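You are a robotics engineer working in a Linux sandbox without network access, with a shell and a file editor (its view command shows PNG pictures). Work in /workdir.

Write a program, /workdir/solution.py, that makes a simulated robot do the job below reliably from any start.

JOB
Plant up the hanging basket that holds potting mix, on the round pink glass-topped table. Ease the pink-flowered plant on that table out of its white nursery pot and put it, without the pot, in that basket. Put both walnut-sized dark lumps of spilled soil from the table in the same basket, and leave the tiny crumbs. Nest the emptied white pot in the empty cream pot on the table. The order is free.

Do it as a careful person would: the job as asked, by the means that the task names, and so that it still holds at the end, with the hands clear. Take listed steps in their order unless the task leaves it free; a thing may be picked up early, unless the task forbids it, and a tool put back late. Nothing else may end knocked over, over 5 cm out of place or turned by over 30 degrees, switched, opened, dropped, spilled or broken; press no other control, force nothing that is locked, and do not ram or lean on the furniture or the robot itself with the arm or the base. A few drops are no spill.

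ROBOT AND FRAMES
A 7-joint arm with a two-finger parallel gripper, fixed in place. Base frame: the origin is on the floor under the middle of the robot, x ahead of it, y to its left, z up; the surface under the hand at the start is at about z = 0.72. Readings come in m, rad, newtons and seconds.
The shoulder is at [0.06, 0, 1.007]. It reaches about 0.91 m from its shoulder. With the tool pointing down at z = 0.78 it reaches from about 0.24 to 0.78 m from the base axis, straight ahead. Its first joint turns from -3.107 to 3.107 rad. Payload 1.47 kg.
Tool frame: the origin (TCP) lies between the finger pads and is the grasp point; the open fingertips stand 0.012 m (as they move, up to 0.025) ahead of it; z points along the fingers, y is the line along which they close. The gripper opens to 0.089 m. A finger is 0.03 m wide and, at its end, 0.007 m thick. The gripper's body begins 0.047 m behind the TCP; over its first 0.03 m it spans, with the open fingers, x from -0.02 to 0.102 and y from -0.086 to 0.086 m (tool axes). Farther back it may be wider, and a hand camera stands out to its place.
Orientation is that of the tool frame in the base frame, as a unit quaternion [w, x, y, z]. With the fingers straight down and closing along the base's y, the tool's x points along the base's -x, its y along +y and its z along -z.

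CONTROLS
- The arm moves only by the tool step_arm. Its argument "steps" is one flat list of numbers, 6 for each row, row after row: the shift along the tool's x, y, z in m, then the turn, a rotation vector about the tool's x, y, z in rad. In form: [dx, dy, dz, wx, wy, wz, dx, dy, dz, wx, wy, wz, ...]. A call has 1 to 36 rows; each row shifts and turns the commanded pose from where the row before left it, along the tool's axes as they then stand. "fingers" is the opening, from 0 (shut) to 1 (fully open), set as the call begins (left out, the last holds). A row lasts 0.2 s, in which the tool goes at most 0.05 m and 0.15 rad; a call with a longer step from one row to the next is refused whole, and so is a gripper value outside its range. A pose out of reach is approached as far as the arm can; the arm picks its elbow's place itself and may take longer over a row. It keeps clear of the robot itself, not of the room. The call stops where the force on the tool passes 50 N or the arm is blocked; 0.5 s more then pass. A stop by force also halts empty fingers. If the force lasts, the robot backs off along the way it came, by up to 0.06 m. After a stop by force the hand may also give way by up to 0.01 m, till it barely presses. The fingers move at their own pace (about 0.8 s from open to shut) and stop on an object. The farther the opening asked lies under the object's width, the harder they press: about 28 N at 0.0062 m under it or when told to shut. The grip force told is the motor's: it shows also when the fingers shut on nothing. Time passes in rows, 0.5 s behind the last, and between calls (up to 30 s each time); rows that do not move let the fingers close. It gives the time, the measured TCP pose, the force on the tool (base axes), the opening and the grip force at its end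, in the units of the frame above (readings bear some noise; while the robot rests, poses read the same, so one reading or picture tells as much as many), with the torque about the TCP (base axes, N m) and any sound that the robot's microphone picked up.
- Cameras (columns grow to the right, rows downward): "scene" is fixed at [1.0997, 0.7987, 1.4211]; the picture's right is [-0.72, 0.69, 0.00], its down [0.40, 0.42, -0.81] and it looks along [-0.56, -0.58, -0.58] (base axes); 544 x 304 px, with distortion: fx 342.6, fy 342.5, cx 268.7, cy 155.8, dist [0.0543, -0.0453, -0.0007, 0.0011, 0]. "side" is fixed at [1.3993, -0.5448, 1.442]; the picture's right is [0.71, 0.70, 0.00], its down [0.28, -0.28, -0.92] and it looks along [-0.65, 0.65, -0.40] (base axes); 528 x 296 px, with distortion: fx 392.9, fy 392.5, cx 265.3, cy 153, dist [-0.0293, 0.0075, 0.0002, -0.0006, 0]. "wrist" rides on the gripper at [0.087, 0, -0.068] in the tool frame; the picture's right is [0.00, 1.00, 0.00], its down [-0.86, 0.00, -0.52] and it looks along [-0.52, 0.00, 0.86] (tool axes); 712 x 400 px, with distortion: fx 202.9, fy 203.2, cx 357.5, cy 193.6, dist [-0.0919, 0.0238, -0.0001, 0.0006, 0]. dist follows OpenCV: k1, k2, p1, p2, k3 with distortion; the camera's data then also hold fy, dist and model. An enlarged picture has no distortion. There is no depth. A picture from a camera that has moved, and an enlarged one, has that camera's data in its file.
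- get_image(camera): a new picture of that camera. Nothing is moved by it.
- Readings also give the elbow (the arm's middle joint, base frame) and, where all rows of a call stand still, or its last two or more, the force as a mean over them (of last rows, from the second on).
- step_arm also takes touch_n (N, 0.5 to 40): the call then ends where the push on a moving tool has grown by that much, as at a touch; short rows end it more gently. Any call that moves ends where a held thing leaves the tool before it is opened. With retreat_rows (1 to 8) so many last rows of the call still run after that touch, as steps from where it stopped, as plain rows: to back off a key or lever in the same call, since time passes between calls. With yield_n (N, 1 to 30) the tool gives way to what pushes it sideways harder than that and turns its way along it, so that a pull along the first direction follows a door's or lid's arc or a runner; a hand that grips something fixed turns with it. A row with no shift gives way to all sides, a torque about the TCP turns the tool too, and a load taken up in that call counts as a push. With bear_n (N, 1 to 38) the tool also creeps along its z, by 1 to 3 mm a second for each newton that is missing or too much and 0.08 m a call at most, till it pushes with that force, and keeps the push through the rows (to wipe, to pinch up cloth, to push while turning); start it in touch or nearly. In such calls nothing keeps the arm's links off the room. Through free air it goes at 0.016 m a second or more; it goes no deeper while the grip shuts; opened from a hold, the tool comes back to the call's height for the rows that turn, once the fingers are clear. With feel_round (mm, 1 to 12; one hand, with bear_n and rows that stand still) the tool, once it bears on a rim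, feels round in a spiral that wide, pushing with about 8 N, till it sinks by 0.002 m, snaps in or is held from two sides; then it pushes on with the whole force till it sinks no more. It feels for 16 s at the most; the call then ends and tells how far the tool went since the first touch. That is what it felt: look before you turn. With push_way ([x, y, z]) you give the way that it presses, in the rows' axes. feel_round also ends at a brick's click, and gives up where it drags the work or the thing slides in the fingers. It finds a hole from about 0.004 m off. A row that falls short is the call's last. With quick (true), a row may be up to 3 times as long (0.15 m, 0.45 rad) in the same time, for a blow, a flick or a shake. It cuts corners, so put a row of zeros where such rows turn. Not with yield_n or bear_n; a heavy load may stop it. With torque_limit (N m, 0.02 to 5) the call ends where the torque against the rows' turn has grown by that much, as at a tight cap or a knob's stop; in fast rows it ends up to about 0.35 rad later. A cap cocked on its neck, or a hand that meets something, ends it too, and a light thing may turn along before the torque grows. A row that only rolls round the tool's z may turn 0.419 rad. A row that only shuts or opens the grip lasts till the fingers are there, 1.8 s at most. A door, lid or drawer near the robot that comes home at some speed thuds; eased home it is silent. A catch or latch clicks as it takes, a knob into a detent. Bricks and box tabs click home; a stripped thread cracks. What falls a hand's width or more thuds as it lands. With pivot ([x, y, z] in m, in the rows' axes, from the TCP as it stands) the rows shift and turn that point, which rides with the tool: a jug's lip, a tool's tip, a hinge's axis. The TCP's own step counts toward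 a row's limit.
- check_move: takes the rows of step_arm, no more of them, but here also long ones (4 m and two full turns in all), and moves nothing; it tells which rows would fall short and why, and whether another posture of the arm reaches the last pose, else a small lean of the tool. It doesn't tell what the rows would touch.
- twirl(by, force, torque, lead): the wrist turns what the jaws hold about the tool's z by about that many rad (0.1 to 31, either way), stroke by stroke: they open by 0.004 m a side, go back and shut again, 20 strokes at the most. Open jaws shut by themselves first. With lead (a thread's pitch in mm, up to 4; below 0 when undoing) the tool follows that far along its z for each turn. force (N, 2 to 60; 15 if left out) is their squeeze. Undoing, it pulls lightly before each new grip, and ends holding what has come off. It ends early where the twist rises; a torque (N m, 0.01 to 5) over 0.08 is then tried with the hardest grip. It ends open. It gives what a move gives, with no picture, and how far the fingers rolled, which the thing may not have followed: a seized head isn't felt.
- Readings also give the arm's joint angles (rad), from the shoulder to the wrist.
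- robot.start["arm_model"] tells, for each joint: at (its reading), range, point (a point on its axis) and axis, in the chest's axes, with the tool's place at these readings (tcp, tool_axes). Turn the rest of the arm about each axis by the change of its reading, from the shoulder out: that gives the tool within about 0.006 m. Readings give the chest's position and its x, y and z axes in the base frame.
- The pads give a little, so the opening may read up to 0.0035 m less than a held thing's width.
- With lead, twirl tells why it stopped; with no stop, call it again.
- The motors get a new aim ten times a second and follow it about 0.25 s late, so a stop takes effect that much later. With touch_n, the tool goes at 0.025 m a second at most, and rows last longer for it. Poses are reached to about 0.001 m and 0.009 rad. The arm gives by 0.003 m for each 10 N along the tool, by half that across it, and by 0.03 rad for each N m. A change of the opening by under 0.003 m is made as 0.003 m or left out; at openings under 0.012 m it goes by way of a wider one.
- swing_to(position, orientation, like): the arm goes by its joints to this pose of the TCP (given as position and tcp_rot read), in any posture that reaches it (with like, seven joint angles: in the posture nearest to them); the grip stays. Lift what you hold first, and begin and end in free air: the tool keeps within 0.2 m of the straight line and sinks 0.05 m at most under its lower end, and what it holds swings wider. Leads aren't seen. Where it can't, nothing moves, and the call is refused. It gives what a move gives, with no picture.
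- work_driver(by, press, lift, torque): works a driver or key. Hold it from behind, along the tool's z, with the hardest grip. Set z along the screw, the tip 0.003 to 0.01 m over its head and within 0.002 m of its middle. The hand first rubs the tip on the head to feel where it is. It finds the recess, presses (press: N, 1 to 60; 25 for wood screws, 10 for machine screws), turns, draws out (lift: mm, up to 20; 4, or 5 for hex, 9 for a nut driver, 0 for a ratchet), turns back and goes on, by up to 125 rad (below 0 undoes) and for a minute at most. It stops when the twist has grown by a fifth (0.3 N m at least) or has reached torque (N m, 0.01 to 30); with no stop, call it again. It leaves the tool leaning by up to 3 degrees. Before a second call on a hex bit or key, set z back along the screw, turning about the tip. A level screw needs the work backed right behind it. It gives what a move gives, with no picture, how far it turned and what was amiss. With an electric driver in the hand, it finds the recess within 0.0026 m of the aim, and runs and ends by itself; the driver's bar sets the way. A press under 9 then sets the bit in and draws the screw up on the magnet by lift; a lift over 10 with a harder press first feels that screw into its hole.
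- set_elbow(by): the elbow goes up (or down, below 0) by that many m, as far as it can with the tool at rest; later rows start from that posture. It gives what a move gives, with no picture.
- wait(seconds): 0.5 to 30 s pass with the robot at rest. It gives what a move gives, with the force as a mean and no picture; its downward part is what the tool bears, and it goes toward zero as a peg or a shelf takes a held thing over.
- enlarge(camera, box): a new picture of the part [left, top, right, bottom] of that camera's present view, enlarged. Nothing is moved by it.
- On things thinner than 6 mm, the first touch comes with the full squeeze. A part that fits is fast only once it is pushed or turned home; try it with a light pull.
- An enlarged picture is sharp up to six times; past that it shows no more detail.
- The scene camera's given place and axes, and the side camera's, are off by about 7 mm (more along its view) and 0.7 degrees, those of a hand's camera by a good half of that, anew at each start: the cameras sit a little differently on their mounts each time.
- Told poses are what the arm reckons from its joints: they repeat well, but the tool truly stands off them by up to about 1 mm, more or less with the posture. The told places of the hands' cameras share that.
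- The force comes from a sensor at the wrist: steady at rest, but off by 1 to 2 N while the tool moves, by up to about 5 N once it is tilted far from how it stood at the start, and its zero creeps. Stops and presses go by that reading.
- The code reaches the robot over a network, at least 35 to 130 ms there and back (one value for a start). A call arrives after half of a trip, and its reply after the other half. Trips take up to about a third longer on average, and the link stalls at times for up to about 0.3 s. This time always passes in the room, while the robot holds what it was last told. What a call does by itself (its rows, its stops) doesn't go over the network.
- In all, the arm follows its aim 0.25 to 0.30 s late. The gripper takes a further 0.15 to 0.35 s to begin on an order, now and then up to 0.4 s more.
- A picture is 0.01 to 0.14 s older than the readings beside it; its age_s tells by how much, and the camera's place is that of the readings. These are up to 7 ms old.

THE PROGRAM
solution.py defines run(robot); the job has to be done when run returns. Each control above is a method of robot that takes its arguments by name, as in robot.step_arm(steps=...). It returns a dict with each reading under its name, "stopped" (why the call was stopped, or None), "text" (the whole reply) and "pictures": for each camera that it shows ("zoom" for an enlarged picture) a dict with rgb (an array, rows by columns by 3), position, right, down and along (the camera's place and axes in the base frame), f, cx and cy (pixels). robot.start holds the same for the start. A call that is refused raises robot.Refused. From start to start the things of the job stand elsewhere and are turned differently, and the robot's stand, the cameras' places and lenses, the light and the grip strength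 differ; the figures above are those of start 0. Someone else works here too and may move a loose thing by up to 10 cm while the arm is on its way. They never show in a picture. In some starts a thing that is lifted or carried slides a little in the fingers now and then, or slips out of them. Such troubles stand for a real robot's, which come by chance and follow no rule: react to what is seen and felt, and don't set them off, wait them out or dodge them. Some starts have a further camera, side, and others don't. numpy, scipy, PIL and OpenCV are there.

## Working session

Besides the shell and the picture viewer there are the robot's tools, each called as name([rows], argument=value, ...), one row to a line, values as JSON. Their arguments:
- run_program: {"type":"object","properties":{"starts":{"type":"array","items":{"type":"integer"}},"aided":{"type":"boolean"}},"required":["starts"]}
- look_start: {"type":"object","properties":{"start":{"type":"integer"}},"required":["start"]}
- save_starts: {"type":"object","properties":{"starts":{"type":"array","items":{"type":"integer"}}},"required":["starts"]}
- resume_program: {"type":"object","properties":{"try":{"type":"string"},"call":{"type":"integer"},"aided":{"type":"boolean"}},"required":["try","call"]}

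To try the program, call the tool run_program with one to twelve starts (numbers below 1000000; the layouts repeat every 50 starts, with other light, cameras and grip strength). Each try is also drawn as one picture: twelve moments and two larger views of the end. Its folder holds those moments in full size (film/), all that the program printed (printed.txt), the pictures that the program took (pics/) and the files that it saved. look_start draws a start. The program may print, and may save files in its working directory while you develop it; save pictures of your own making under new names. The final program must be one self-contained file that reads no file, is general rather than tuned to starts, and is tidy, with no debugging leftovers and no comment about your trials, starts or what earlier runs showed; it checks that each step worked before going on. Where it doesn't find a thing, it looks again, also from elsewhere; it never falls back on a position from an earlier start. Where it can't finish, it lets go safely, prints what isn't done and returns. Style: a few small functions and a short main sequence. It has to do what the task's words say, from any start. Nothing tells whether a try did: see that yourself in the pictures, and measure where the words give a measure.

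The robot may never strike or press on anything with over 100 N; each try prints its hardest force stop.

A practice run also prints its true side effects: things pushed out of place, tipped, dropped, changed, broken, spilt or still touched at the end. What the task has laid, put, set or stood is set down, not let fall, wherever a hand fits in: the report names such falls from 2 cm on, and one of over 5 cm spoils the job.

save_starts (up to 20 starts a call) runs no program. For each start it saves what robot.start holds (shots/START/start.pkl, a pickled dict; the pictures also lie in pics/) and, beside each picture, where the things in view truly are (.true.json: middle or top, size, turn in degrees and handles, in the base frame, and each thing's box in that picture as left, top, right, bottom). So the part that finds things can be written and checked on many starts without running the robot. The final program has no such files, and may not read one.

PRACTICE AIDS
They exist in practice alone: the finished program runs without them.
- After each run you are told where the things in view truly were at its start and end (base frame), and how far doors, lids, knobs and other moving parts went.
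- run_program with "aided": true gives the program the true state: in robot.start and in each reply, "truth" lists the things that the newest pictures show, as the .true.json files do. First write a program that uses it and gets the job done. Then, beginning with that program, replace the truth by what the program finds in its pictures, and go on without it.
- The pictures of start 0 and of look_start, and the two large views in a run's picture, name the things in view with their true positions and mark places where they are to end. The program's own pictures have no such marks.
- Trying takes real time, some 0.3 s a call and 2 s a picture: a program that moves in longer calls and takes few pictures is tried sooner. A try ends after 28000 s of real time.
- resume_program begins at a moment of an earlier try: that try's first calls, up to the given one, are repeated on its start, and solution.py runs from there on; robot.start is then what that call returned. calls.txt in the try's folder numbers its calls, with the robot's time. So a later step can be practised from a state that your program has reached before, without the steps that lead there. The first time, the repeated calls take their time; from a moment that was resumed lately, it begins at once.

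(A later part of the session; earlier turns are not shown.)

```bash
cd /workdir && cat src/e_params.py src/d_debug.py sum.sh f.sh
```

```text
def params(n):
    n = n or 0
    return dict(DIP=13, GH=0.064, OFF=(0.075, 0.09, 0.105)[n % 3], HAND=35,
                POUR=((0.116, 0.04, 80), (0.11, 0.05, 95), (0.095, 0.052, 106), (0.07, 0.05, 106), (0.04, 0.042, 106), (0.03, 0.024, 103), (0.018, 0.009, 100), (-0.025, 0.007, 99), (-0.04, 0.03, 97)),
                EXIT=((0.04, 0.005, 24), (0.08, 0.025, 29), (0.1, 0.07, 37), (0.13, 0.13, 45), (0.16, 0.25, 50)))
CHEAT = False
STAND = (0.247, 214.8)


LOG = open('log.txt', 'w')
np.set_printoptions(precision=3, suppress=True, linewidth=200)
def log(*a): print(*a, file=LOG, flush=True)
SHORT = {'pink calibrachoa plant': 'pl', 'pink calibrachoa nursery pot': 'pot', 'spare nursery pot': 'cr', 'planted hanging basket': 'bk', 'soil clod': 'cl', 'plant food jar': 'jar', 'plant label': 'lab'}
KEYS = {'stopped', 'text', 'time_s', 'position', 'tcp_rot', 'ft_force', 'wrist_torque', 'grip_width', 'finger_force', 'joint angles', 'elbow', 'chest position', 'chest axes', 'pictures', 'arm_model', 'truth', 'taken'}
class Spy:
    def __init__(s, robot):
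        s.robot = robot; s.start = dict(robot.start); s.start.setdefault('arm_model', None); s.last = robot.start; s.Refused = robot.Refused; s.seen = {}; s.n = 0
    def __getattr__(s, name):
        def call(**k):
            r = s.last = getattr(s.robot, name)(**k); s.n += 1; ch = []
            for t in r.get('truth', []):
                if t['name'] in SHORT:
                    key = SHORT[t['name']] + ('%d' % (t['size'][0] * 1000) if t['name'] == 'soil clod' else '')
                    v = np.r_[t['centre'], t['tilt'] / 1000, t['yaw'] / 3000]
                    if key not in s.seen or np.abs(v - s.seen[key]).max() > 0.0025:
                        s.seen[key] = v; ch.append('%s(%d %d %d t%d y%d)' % (key, *np.round(v[:3] * 1000), t['tilt'], t['yaw']))
            sh = [t for t in r.get('truth', []) if t['name'] == 'pink calibrachoa shoots']
            bent = sorted(int(t['now']) for t in sh if abs(t['now']) > 11)
            if bent: ch.append('sh%s' % bent)
            ch += ['%s=%s' % (k, str(r[k])[:60]) for k in r if k not in KEYS and not k.startswith('joints allow') and 'times' not in k and k != 'mean force' and not k.startswith('stopped')]
            if 'position' in r:
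                log(s.n, '(%d %d %d)' % tuple(np.round(np.array(r['position']) * 1000)), 'F%.0f,%.0f,%.0f' % tuple(r['ft_force']), 'w%.1f/%.0f' % (r['grip_width'] * 1000, r['finger_force']), 'j %.1f %.1f %.1f' % tuple(np.array(r['joint angles'])[[0, 2, 6]]), (r['stopped'] or '')[8:44], *[r[k] for k in r if 'sound' in k], *ch)
            elif ch: log(s.n, name, *ch)
            return r
        return call
import pickle, sys, builtins
TRUE = {}
def true_ball(T):
    pl = [t for t in T if t['name'] == 'pink calibrachoa plant']; sh = [t for t in T if t['name'] == 'pink calibrachoa shoots']
    if not pl or len(sh) < 4: return None
    c = np.array(pl[0]['centre']); ax = [np.array(t['axis']) for t in sh]
    A = unit(max((np.cross(x, y) for x in ax for y in ax), key=np.linalg.norm)); A *= np.sign(A @ (np.array(sh[0]['pivot']) - c))
    t = min(sh, key=lambda t: (np.array(t['centre']) - c) @ A); d = np.array(t['pivot']) - c
    e = unit(np.cross(t['axis'], A)); br = turn(A, 20) @ (e * np.sign(e @ d)); top = unit(UP - A * A[2] + 1e-9)
    return c, A, np.degrees(np.arctan2(br @ np.cross(top, A), br @ top))
def mm(v): return '(%s)' % ' '.join('%.0f' % (x * 1000) for x in v)
def instrument():
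    view = Job.view
    def view2(job):
        v = view(job); r = job.robot.last; job.count = getattr(job, 'count', 0) + 1; T = r.get('truth', [])
        for n in {t['name'] for t in T}: TRUE[n] = [t for t in T if t['name'] == n]
        if true_ball(T): TRUE['ball'] = true_ball(T)
        who = sys._getframe(1).f_code.co_name
        if who == 'look': who = getattr(sys._getframe(1).f_locals['see'], '__name__', 'x').strip('<>')
        pickle.dump(dict(tag=who, pic=r['pictures']['wrist'], truth=T, p=job.arm.p, R=job.arm.R, width=job.arm.width, table=job.table, basket=job.basket, pots=dict(job.pots), plant=job.plant), open('snap%02d_%s.pkl' % (job.count, who), 'wb'))
        return v
    Job.view = view2
    def err(name, p): return mm(min((p[:2] - t['centre'][:2] for t in TRUE[name]), key=np.linalg.norm)) if name in TRUE else mm(p)
    POTS = dict(white='pink calibrachoa nursery pot', cream='spare nursery pot')
    shares = []
    for fn in ('find_upright', 'find_lying', 'find_table'):
        def wrap(f):
            def g(*a, **k):
                r = f(*a, **k); shares.append('%.2f' % r[-1]); return r
            return g
        globals()[fn] = wrap(globals()[fn])
    def told(name, text):
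        f = getattr(Job, name)
        def g(job, *a, **k):
            r = f(job, *a, **k)
            try: t = text(job, *a)
            except Exception as e: t = ''
            log('SEE', name[4:], 'ok' if r else 'NO', t, *shares); shares.clear(); return r
        g.__name__ = name; setattr(Job, name, g)
    told('see_table', lambda j, v: 'T' + mm(j.table[:2]) + ' B' + err('planted hanging basket', j.basket) + ' ahead %.0f' % j.ahead)
    told('see_pot', lambda j, v, n, *a: n + err(POTS[n], j.pots[n]))
    told('see_clods', lambda j, v: ' '.join(err('soil clod', c) for c in j.clods))
    def ball(j, v):
        f, ax = j.plant
        if 'ball' not in TRUE: return mm(f) + ' az %.0f branch %.0f' % (azimuth_of(ax[:, 2]), j.branch)
        c, A, b = TRUE['ball']; t = mm(f + 0.0525 * ax[:, 2] - c) + ' daz %.0f tilt %.0f branch %.0f/%.0f' % (wrapped(azimuth_of(ax[:, 2]) - azimuth_of(A)), np.degrees(np.arccos(A[2])), j.branch, b)
        if CHEAT: j.branch = b
        return t
    told('see_ball', ball); told('see_planted', lambda j, v: '')
    for fn in PHASES:
        def wrap(f, fn=fn):
            def g(*a, **k):
                log('PHASE', fn); return f(*a, **k)
            g.__name__ = fn; return g
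        if fn in globals(): globals()[fn] = wrap(globals()[fn])
    cw = clod_outline
    def cw2(v, c):
        e, a = cw(v, c); t = min(TRUE.get('soil clod', [dict(centre=c, yaw=0, size=[0], tilt=0)]), key=lambda t: apart(t['centre'], c))
        pickle.dump(dict(zoom=SPY.last['pictures']['zoom'], clod=c, truth=t), open('zoom%03d.pkl' % SPY.n, 'wb'))
        log('SEE cl%.0f %.0fx%.0f a%.0f%s' % (t['size'][0] * 1000, *(1000 * e), wrapped(2 * (a - t['yaw'])) / 2, ' t%d' % t['tilt'] if t['tilt'] > 9 else '')); return e, a
    globals()['clod_outline'] = cw2
    bw = best_way
    def bw2(arm, ways, width, obstacles, *a):
        poses = bw(arm, ways, width, obstacles, *a); g = clearance(poses, width, obstacles)
        log('SEE' if g < 0.005 else 'way', 'gap %.0f' % (g * 1000), sys._getframe(1).f_code.co_name); return poses
    globals()['best_way'] = bw2
    grip = Arm.grip
    def grip2(arm, w):
        grip(arm, w); who = sys._getframe(1).f_code.co_name
        if who in ('close_on_clod', 'grasp_ball') and (arm.squeeze > 0.7 or SPY.last['stopped']): log('SEE g%.1f:%.1f/%.0f%s' % (w * 1000, arm.width * 1000, arm.squeeze, 'L' if SPY.last['stopped'] else ''))
    Arm.grip = grip2
PHASES = ('grasp_clod', 'carry_clod', 'grasp_potted', 'pour', 'stand_pot', 'right_pot', 'pinch_pot', 'grasp_ball', 'bed_in', 'stand_clear', 'roll_plant')
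def print(*a, **k):
    if k: return builtins.print(*a, **k)
    log('PRINT', *a)
def run(robot):
    global NO
    NO = STARTS.get((round(robot.start['position'][0], 3), round(robot.start['position'][1], 3)))
    globals().update(params(NO)); log('START', NO, list(robot.start['pictures'])); instrument()
    global SPY; SPY = Spy(robot)
    try: globals().get('probe', main)(SPY)
    except Exception as e:
        import traceback; log('EXC', traceback.format_exc()[-700:]); builtins.print('EXC', repr(e)[:90])
    if 'ball' in TRUE: log('END tilt %.0f' % np.degrees(np.arccos(TRUE['ball'][1][2])), np.round(TRUE['ball'][1], 2))
STARTS= {(0.338, 0.413): 0, (0.377, 0.272): 1, (0.359, -0.105): 2, (0.373, 0.01): 3, (0.213, 0.411): 4, (0.387, 0.055): 5, (0.391, -0.043): 6, (0.364, 0.018): 7, (0.366, 0.139): 8, (0.294, 0.126): 9, (0.291, 0.36): 10, (0.336, 0.415): 11, (0.44, 0.185): 12, (0.335, 0.143): 13, (0.417, 0.25): 14, (0.354, -0.101): 15, (0.39, -0.028): 16, (0.38, -0.043): 17, (0.361, 0.152): 18, (0.383, -0.08): 19, (0.397, 0.253): 20, (0.303, 0.103): 21, (0.381, 0.075): 22, (0.313, 0.215): 23, (0.185, 0.307): 24, (0.374, 0.273): 25, (0.394, 0.033): 26, (0.346, 0.406): 27, (0.251, 0.441): 28, (0.388, 0.005): 29, (0.368, 0.31): 30, (0.188, 0.413): 31, (0.352, 0.267): 32, (0.377, 0.105): 33, (0.377, 0.378): 34, (0.383, -0.083): 35, (0.216, 0.423): 36, (0.12, 0.447): 37, (0.384, 0.079): 38, (0.372, 0.121): 39, (0.22, 0.411): 40, (0.474, 0.246): 41, (0.249, 0.333): 42, (0.438, 0.176): 43, (0.344, 0.246): 44, (0.356, 0.398): 45, (0.409, 0.051): 46, (0.383, -0.021): 47, (0.36, 0.155): 48, (0.372, 0.275): 49}
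ST0={'arm_model': {'at': [0.97564, 0.08762, 0.00279, 1.50901, -0.00105, 1.54601, -2.16386], 'range': [[-3.05433, 3.05433], [-2.02458, 2.05949], [-3.05433, 3.05433], [-0.05236, 3.15905], [-3.05433, 3.05433], [-1.65806, 3.10669], [-3.05433, 3.05433]], 'point': [[0.06, 0.0, 0.0], [0.06, 0.0, 0.0], [0.0744, 0.0212, 0.2919], [0.1036, 0.0646, 0.2873], [0.2959, 0.3503, 0.3559], [0.2959, 0.3503, 0.3559], [0.3383, 0.4132, 0.2589]], 'axis': [[0.0, 0.0, 1.0], [-0.8281, 0.5606, 0.0], [0.049, 0.0724, 0.9962], [-0.8296, 0.5583, 0.0002], [0.5582, 0.8293, -0.0258], [-0.8296, 0.5583, -0.0008], [0.0002, -0.0012, -1.0]], 'slides': [False, False, False, False, False, False, False], 'tcp': [0.3383, 0.413, 0.1091], 'tool_axes': [[-1.0, -0.0006, -0.0002], [-0.0006, 1.0, -0.0012], [0.0002, -0.0012, -1.0]]}, 'chest position': [-0.0001, -0.0, 1.0069], 'position': [0.3382, 0.4131, 1.116], 'tcp_rot': [0.0, -0.001, 1.0, -0.001]}

_K = Kinematics
def Kinematics(start): return _K(start if start['time_s'] == 0 else ST0)
#!/bin/bash
# sum.sh RUNPREFIX : one block per start
for d in $(ls -dv /workdir/runs/$1*); do echo -n "${d##*_start}: "; grep -h "^\(${2:-SEE\|PRINT\|EXC\|END}\)" $d/log.txt | grep -v "^SEE \(pot ok\|table ok\|clods\)" | sed 's/^SEE //; s/ ok / /; s/^pot //; s/^PRINT [a-z_]*: /!/' | cut -c1-110 | paste -sd'|' ; done
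f () { sed -n "/$2/,/$3/p" runs/$1/log.txt | grep -v "^SEE \(pot\|clods\)\|^[0-9]* get_image$" | sed 's/ in row [0-9]*: the force on the tool cha.\?/ TOUCH/; s/ in row \([0-9]*\): the held thing left the t[o]*/ LEFT\1/; s/ j -\?[0-9.]* -\?[0-9.]* -\?[0-9.]*//' | cut -c1-${5:-120} | head -${4:-40}; }
```

```bash
cd /workdir && cp -r src src_ctx11 && ls runs | tail -30 && . ./f.sh && f 091_start21 "PHASE grasp_potted" "PHASE grasp_ball" 90 150
```

```text
088_start13
089_start13
090_start14
090_start15
090_start16
090_start17
090_start18
090_start19
091_start14
091_start15
091_start16
091_start20
091_start21
091_start22
092_start15
093_start15
094_start15
095_start15
096_start15
097_start0
097_start13
097_start14
097_start21
097_start3
097_start4
098_start15
099_start21
100_start16
101_start14
101_start18
PHASE grasp_potted
91 (502 45 1070) F0,0,-0 w88.5/0 
92 (501 43 1048) F0,0,-0 w0.0/22 
93 (478 74 788) F2,2,0 w0.0/23 
94 (478 75 788) F2,2,0 w0.0/22 
96 (425 138 757) F2,2,-0 w0.0/22 
97 (425 138 757) F2,2,-0 w0.0/23 
99 (425 138 757) F2,2,-0 w88.8/0 
100 (397 172 758) F2,2,-0 w88.8/0 
101 (371 205 759) F2,2,-1 w88.8/0  pl(365 210 780 t6 y-43) pot(367 209 784 t5 y-163)
102 (370 205 759) F3,2,-0 w86.5/22  cl41(572 449 795 t71 y167)
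103 (371 205 780) F2,2,-4 w86.5/22  pl(364 211 800 t6 y-43) pot(365 211 804 t5 y-163)
104 (371 205 779) F2,2,-4 w86.0/22 
PHASE pour
105 (389 20 779) F2,2,-4 w86.5/22  pl(383 27 800 t6 y-43) pot(385 26 804 t5 y-163)
106 (391 65 795) F1,1,-4 w88.8/28  pl(397 86 800 t59 y-53) pot(398 87 805 t59 y163)
107 (396 76 803) F1,1,-3 w88.8/28  pl(403 97 799 t81 y-33) pot(405 100 803 t81 y158) sh[-25]
108 (399 83 836) F1,1,-2 w88.5/27  pl(407 105 827 t96 y-18) pot(407 107 830 t96 y155) sh[-32]
109 (399 82 852) F1,1,-2 w83.2/15  pl(421 132 830 t100 y-30) pot(406 104 840 t103 y149) sh[-12]
110 (388 60 849) F1,1,-2 w83.2/14  pl(416 127 823 t97 y-28) pot(395 82 838 t103 y149) sh[-15]
111 (375 33 842) F1,1,-2 w83.2/15  pl(416 121 812 t90 y-31) pot(382 55 830 t103 y149)
112 (369 20 820) F1,1,-2 w83.2/15  pl(411 110 798 t82 y-34) pot(376 43 809 t100 y150)
113 (362 6 801) F1,1,-2 w83.2/15  pl(407 100 786 t77 y-36) pot(370 30 792 t97 y151)
114 (343 -33 798) F1,1,1 w83.2/15  pl(399 103 770 t69 y-44) cl41(572 448 795 t74 y175) pot(349 -9 788 t105 y156)
115 (336 -49 818) F1,1,-0 w83.2/15  pot(342 -25 808 t103 y157)
PHASE right_pot
116 (464 -71 819) F1,1,-0 w82.0/11  pot(469 -45 831 t63 y170)
117 (544 19 781) F2,2,-0 w82.0/11  pot(542 26 809 t13 y172)
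118 (543 20 781) F2,2,-1 w82.0/11 
PHASE stand_pot
119 (543 20 760) F2,2,-1 w82.0/11 TOUCH pot(541 27 788 t11 y173)
120 (543 20 761) F2,2,-1 w88.8/0  pot(541 27 781 t0 y174)
121 (544 12 752) F2,2,-0 w88.8/0 
122 (558 -69 754) F2,2,-0 w88.8/0 
123 (562 -98 960) F1,1,-1 w88.8/0 
124 (562 -98 1070) F1,1,-0 w88.8/0 
125 (596 96 1070) F0,0,0 w88.8/0 
126 (596 97 1070) F0,0,0 w88.8/0 
127 (596 97 1070) F0,0,0 w88.8/0 
129 (604 18 1070) F0,0,0 w88.8/0 
130 (604 18 1069) F0,0,0 w88.8/0 
131 (604 18 1069) F0,0,0 w88.8/0 
PHASE pinch_pot
way gap 33 pinch_pot
133 (493 12 1070) F0,0,-0 w88.8/0 
134 (493 12 1001) F0,0,-0 w31.9/0 
135 (493 12 865) F0,0,-0 w31.9/0 
136 (493 12 865) F0,0,-0 w31.9/0 
138 (493 12 840) F0,0,-0 w31.9/0 
139 (493 12 840) F0,0,-0 w12.0/0 
140 (493 12 840) F0,0,0 w6.4/28 
141 (493 12 981) F0,0,-0 w6.4/27  pot(541 24 922 t0 y171)
142 (624 80 981) F-0,0,-0 w6.4/27  pot(672 92 922 t1 y172)
143 (623 79 980) F-0,0,-0 w6.4/27 
145 (623 78 916) F-0,0,-0 w6.4/26  pot(672 90 857 t0 y172)
146 (623 78 877) F-0,0,0 w6.4/27 TOUCHpot(672 91 818 t0 y172)
147 (623 78 877) F-0,0,-0 w19.9/0 
148 (611 76 976) F0,0,-0 w19.9/0 
149 (611 75 1070) F0,0,-0 w19.9/0 
150 (416 8 1070) F0,0,-0 w19.9/0 
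151 (418 10 1070) F0,0,0 w88.8/0 
152 (418 10 1070) F0,0,0 w88.8/0 
154 (330 83 1070) F0,0,0 w88.8/0 
155 (329 83 1070) F0,0,0 w88.8/0 
156 (329 83 1070) F0,0,0 w88.8/0 
SEE ball ok (-0 -1 1) daz -0 tilt 69 branch 35/26 0.69
PHASE grasp_ball
```

```bash
cd /workdir && . ./f.sh && f 091_start14 "PHASE pour" "PHASE pinch_pot" 40 150; echo; f 091_start21 "PHASE grasp_ball" "END" 60 150
```

```text
PHASE pour
138 (404 76 780) F0,0,-0 w88.0/21  pl(391 91 787 t19 y-42) pot(392 91 792 t18 y-162)
139 (400 122 795) F0,-0,-3 w89.6/23  pl(399 140 786 t70 y-38) pot(399 144 790 t70 y166) sh[-17]
140 (406 133 802) F0,1,-3 w85.6/15  pl(400 151 786 t80 y-31) cl41(569 511 800 t71 y152) pot(402 154 788 t80 y159) sh[-28]
141 (409 140 836) F0,0,-3 w84.4/12  pl(403 161 814 t92 y-24) pot(402 158 816 t92 y155) sh[-29, -12]
142 (409 140 852) F-0,0,-2 w83.6/11  pl(409 176 821 t97 y-25) pot(401 155 829 t98 y150) sh[-22, -11]
143 (399 116 849) F-0,1,-2 w82.8/9  pl(415 174 815 t93 y-32) pot(391 133 825 t94 y149) sh[-13]
144 (388 89 842) F-0,1,-2 w82.8/8  pl(413 162 807 t88 y-34) pot(379 105 817 t95 y149)
145 (382 76 820) F-0,0,-2 w82.0/8  pl(406 150 789 t78 y-38) pot(372 93 794 t99 y153)
146 (375 61 802) F-1,1,1 w81.6/6  pl(408 149 775 t72 y-41) pot(366 81 776 t94 y152) sh[-11]
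147 (359 21 798) F0,1,-0 w80.8/6  pl(407 130 773 t73 y-38) pot(351 44 771 t86 y148) sh[-16]
148 (351 4 818) F-0,1,-1 w80.4/4  pl(395 133 770 t69 y-39) pot(341 28 789 t91 y152)
PHASE right_pot
149 (481 -10 819) F-0,-0,-0 w79.2/2  pot(469 18 791 t95 y-175)
150 (556 85 784) F0,-1,6 w80.0/4  pl(388 138 769 t70 y-22) pot(547 131 766 t83 y-173) sh[-14]
151 (556 85 783) F1,-0,6 w80.0/4  sh[-14]
PHASE stand_pot
152 (555 84 783) F0,-0,-0 w80.8/5 TOUCH sh[-14]
153 (555 84 783) F0,-0,0 w88.8/0  sh[-14]
154 (557 76 775) F0,-0,-0 w88.8/0  sh[-14]
155 (573 -4 775) F0,-0,0 w88.8/0  sh[-14]
156 (581 -34 984) F0,-0,0 w88.8/0  sh[-14]
157 (581 -34 1070) F0,0,-0 w88.8/0  sh[-14]
158 (598 166 1070) F-0,0,0 w88.8/0  sh[-14]
159 (598 164 1070) F-0,-0,0 w88.8/0  sh[-14]
160 (598 164 1070) F-0,-0,1 w88.8/0  sh[-14]
161 get_image sh[-14]
162 (615 87 1071) F-0,0,0 w88.8/0  sh[-14]
163 (614 88 1069) F-0,-0,0 w88.8/0  sh[-14]
164 (614 88 1069) F0,-0,0 w88.8/0  sh[-14]
165 get_image sh[-14]
PHASE pinch_pot

PHASE grasp_ball
158 (398 4 1070) F1,1,0 w88.8/0 
159 (397 4 837) F1,1,0 w88.8/0 
160 (398 4 837) F1,1,0 w88.8/0 
162 (382 47 790) F1,1,0 w88.8/0 
163 (412 112 781) F1,0,-1 w88.5/0  pl(401 106 770 t70 y-45) sh[-20, -12]
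164 (412 112 781) F1,1,0 w84.0/16  sh[-18, -13]
SEE g79.8:84.0/16
PHASE bed_in
165 (378 76 876) F1,2,-4 w84.0/17  pl(378 84 861 t7 y-46) cl41(573 447 795 t75 y-179) sh[-16]
166 (377 76 969) F1,2,-4 w84.0/16  pl(378 84 954 t7 y-55) sh[-15]
167 (665 487 970) F1,2,-4 w84.0/17  pl(665 494 954 t9 y-55) cl49(572 416 810 t53 y169) sh[-14]
168 (667 494 914) F1,2,-4 w84.0/16  pl(667 499 897 t17 y-54) sh[-14]
169 (667 494 914) F1,1,-4 w84.0/16  sh[-14]
170 (667 494 875) F2,1,-2 w84.0/17 TOUCHpl(666 498 859 t20 y-54) sh[-11]
171 (667 494 875) F2,1,-2 w84.0/17  sh[-11]
172 (667 494 868) F2,1,-1 w84.0/17 TOUCH pl(666 497 853 t22 y-54)
173 (667 494 869) F2,1,-2 w84.0/16 
174 (667 495 865) F2,2,-1 w84.0/17  pl(665 497 850 t24 y-54) cl49(572 417 809 t58 y170)
175 (667 495 860) F2,1,2 w84.0/17  pl(665 496 845 t25 y-53) cl49(572 421 807 t67 y170)
176 (667 495 856) F2,2,4 w84.0/17  pl(665 496 842 t25 y-53) cl49(571 422 807 t71 y170) cl41(570 445 795 t72 y-172) sh[-14]
177 (666 493 852) F3,2,6 w84.0/17  pl(664 494 838 t26 y-53) sh[-17]
178 (666 491 849) F3,2,7 w84.0/17  pl(664 491 836 t26 y-53) cl41(569 444 795 t69 y-178) sh[-18]
179 (666 489 850) F3,2,6 w83.7/16  cl49(569 421 809 t67 y168) sh[-14]
180 (667 488 852) F2,1,0 w88.8/0  pl(667 489 842 t25 y-54) cl41(569 444 796 t72 y-171)
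181 (652 450 845) F2,3,0 w88.8/0  pl(674 491 841 t30 y-53) cl49(570 420 808 t64 y168)
182 (644 412 873) F1,1,-0 w88.8/0 
183 (640 391 920) F1,1,-0 w88.8/0 
184 (631 363 980) F1,1,-0 w88.8/0 
185 (623 335 1099) F1,1,-0 w88.8/0 
186 (597 281 1070) F0,0,0 w88.8/0 
187 (597 281 1070) F0,0,0 w88.8/0 
188 (597 281 1070) F0,0,0 w88.8/0 
190 (504 426 1071) F0,0,0 w88.8/0 
191 (505 426 1069) F0,0,-0 w88.8/0 
192 (505 426 1069) F0,0,-0 w88.8/0 
SEE planted ok  0.89 0.31
END tilt 30 [0.32 0.39 0.86]
```

```bash
cd /workdir && for d in runs/0[6-9]*; do if grep -q "PHASE pour" $d/log.txt 2>/dev/null; then echo "== $d"; grep -B3 -A2 -m1 "PHASE pour" $d/log.txt | grep -v PHASE | sed 's/ j -\?[0-9.]* -\?[0-9.]* -\?[0-9.]*//; s/cl4[19]([^)]*)//g; s/pl([^)]*)//' | cut -c1-90 | sed -n '2p;4,5p'; fi; done | head -130
```

```text
== runs/063_start1
53 (351 269 759) F-0,1,0 w85.8/26 j7 -2.0 
55 (386 88 783) F0,-0,-4 w87.8/24 j7 -2.1    pot(386 98 799 t19 y139)
56 (387 132 800) F1,-0,-2 w85.1/18 j7 -1.1   pot(395 149 803 t66 y134)
== runs/064_start1
130 (372 270 758) F0,-1,0 w86.4/27 j7 -2.7 
132 (386 88 785) F0,0,-4 w86.4/28 j7 -2.9   pot(385 98 810 t12 y162)
133 (388 133 798) F0,-0,-4 w86.8/28 j7 -1.9   pot(399 156 808 t62 y146)
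== runs/064_start3
59 (337 236 760) F-1,0,-0 w86.9/26 j7 -3.0 
61 (350 54 787) F-0,1,-0 w89.1/0 j7 -3.1   pot(350 66 794 t42 y171)
62 (352 97 797) F-0,-0,-3 w89.5/27 j7 -1.8   pot(358 110 791 t74 y151)
== runs/064_start4
67 (373 271 758) F-0,-2,1 w87.0/28 j7 -2.7 
69 (386 90 786) F-0,-1,-4 w86.7/28 j7 -2.9   pot(386 100 811 t9 y159)
70 (388 132 798) F-0,-0,-4 w88.0/28 j7 -1.9   pot(398 155 808 t58 y143)
== runs/064_start5
53 (374 200 758) F1,2,2 w86.8/22 j7 -2.8 
55 (386 18 785) F-0,1,-3 w86.8/22 j7 -2.9   pot(385 27 810 t10 y160)
56 (389 62 798) F-0,-0,-3 w85.6/22 j7 -2.0   pot(400 85 806 t63 y146)
== runs/071_start5
93 (371 201 757) F0,1,3 w86.4/20 j7 -2.9  mean force=[0.45, 0.78, 1.91]
97 (376 19 777) F0,2,-3 w86.4/21 j7 -2.9   pot(373 24 804 t4 y-162)
100 (393 60 793) F0,1,-3 w88.0/27 j7 -2.0   pot(399 83 805 t57 y-178)
== runs/071_start6
86 (406 238 757) F0,0,-0 w86.7/18 j7 -2.9   mean force=[0.21, -0.24, -0.2]
90 (410 56 777) F0,0,-4 w86.0/17 j7 -3.1    pot(406 63 803 t5 y-163)
93 (429 96 793) F-0,0,-4 w84.5/13 j7 -2.2   pot(433 122 804 t58 y-178)
== runs/072_start5
89 (373 200 760) F1,0,2 w86.8/21  
93 (392 16 780) F-0,1,-3 w86.8/21   pot(388 22 804 t5 y-162)
96 (392 60 796) F0,1,-3 w88.8/26   pot(399 82 805 t58 y163)
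== runs/072_start6
95 (408 236 757) F0,2,8 w86.7/19 
99 (428 53 780) F0,0,-4 w86.5/18   pot(424 59 806 t4 y-163)
102 (426 96 795) F-0,0,-4 w88.5/22   pot(435 120 806 t58 y162)
== runs/072_start7
114 (331 244 760) F1,-0,0 w86.8/26  
118 (356 52 779) F0,0,-4 w86.8/27   pot(350 60 803 t6 y-163)
121 (356 97 795) F-0,-0,-4 w88.8/28    pot(363 121 803 t59 y163)
== runs/082_start8
101 (370 203 759) F0,-0,0 w86.8/28 
103 (390 20 779) F0,0,-4 w86.8/28   pot(386 25 805 t5 y-162)
104 (390 65 795) F0,-0,-4 w87.8/28   pot(397 87 805 t59 y164)
== runs/082_start9
101 (374 269 757) F-0,0,7 w87.0/27 
103 (392 85 779) F-0,1,-4 w87.0/28   pot(388 90 806 t4 y-163)
104 (391 128 795) F-0,1,-4 w89.0/28   pot(399 152 806 t57 y162)
== runs/090_start17
141 (364 225 777) F-0,-0,-4 w86.0/23   pot(360 230 803 t3 y-154) sh[-12]
143 (389 14 779) F-0,0,-4 w85.7/21   pot(385 19 805 t4 y-154) sh[-12]
144 (388 60 795) F-0,0,-4 w86.7/25   pot(396 83 806 t57 y166) sh[-12]
== runs/090_start18
128 (372 249 776) F-1,0,-5 w85.4/21   pot(367 255 802 t3 y-132) sh[-17]
130 (391 12 778) F-0,-0,-4 w85.4/21   pot(387 19 804 t4 y-132) sh[-16]
131 (390 58 795) F-0,0,-3 w83.5/12   pot(395 84 802 t68 y-178)
== runs/090_start19
137 (373 200 779) F-0,0,-3 w84.0/17   pot(362 213 803 t4 y-169)
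139 (397 8 779) F-0,0,-3 w83.6/17   pot(386 22 803 t5 y-169)
140 (395 53 796) F-0,0,-3 w83.6/16   pot(398 84 797 t64 y162)
== runs/091_start14
136 (378 263 780) F-0,0,-4 w87.2/20   pot(368 274 803 t4 y-165)
138 (404 76 780) F0,0,-0 w88.0/21   pot(392 91 792 t18 y-162)
139 (400 122 795) F0,-0,-3 w89.6/23   pot(399 144 790 t70 y166) sh[-17]
== runs/091_start16
103 (378 264 777) F-0,0,-3 w86.8/20   pot(369 276 802 t2 y-164)
105 (390 82 780) F-0,1,-3 w86.8/21   pot(382 94 805 t3 y-164)
106 (390 126 796) F-0,0,-3 w88.5/21   pot(395 155 801 t57 y161)
== runs/091_start21
103 (371 205 780) F2,2,-4 w86.5/22   pot(365 211 804 t5 y-163)
105 (389 20 779) F2,2,-4 w86.5/22   pot(385 26 804 t5 y-163)
106 (391 65 795) F1,1,-4 w88.8/28   pot(398 87 805 t59 y163)
```

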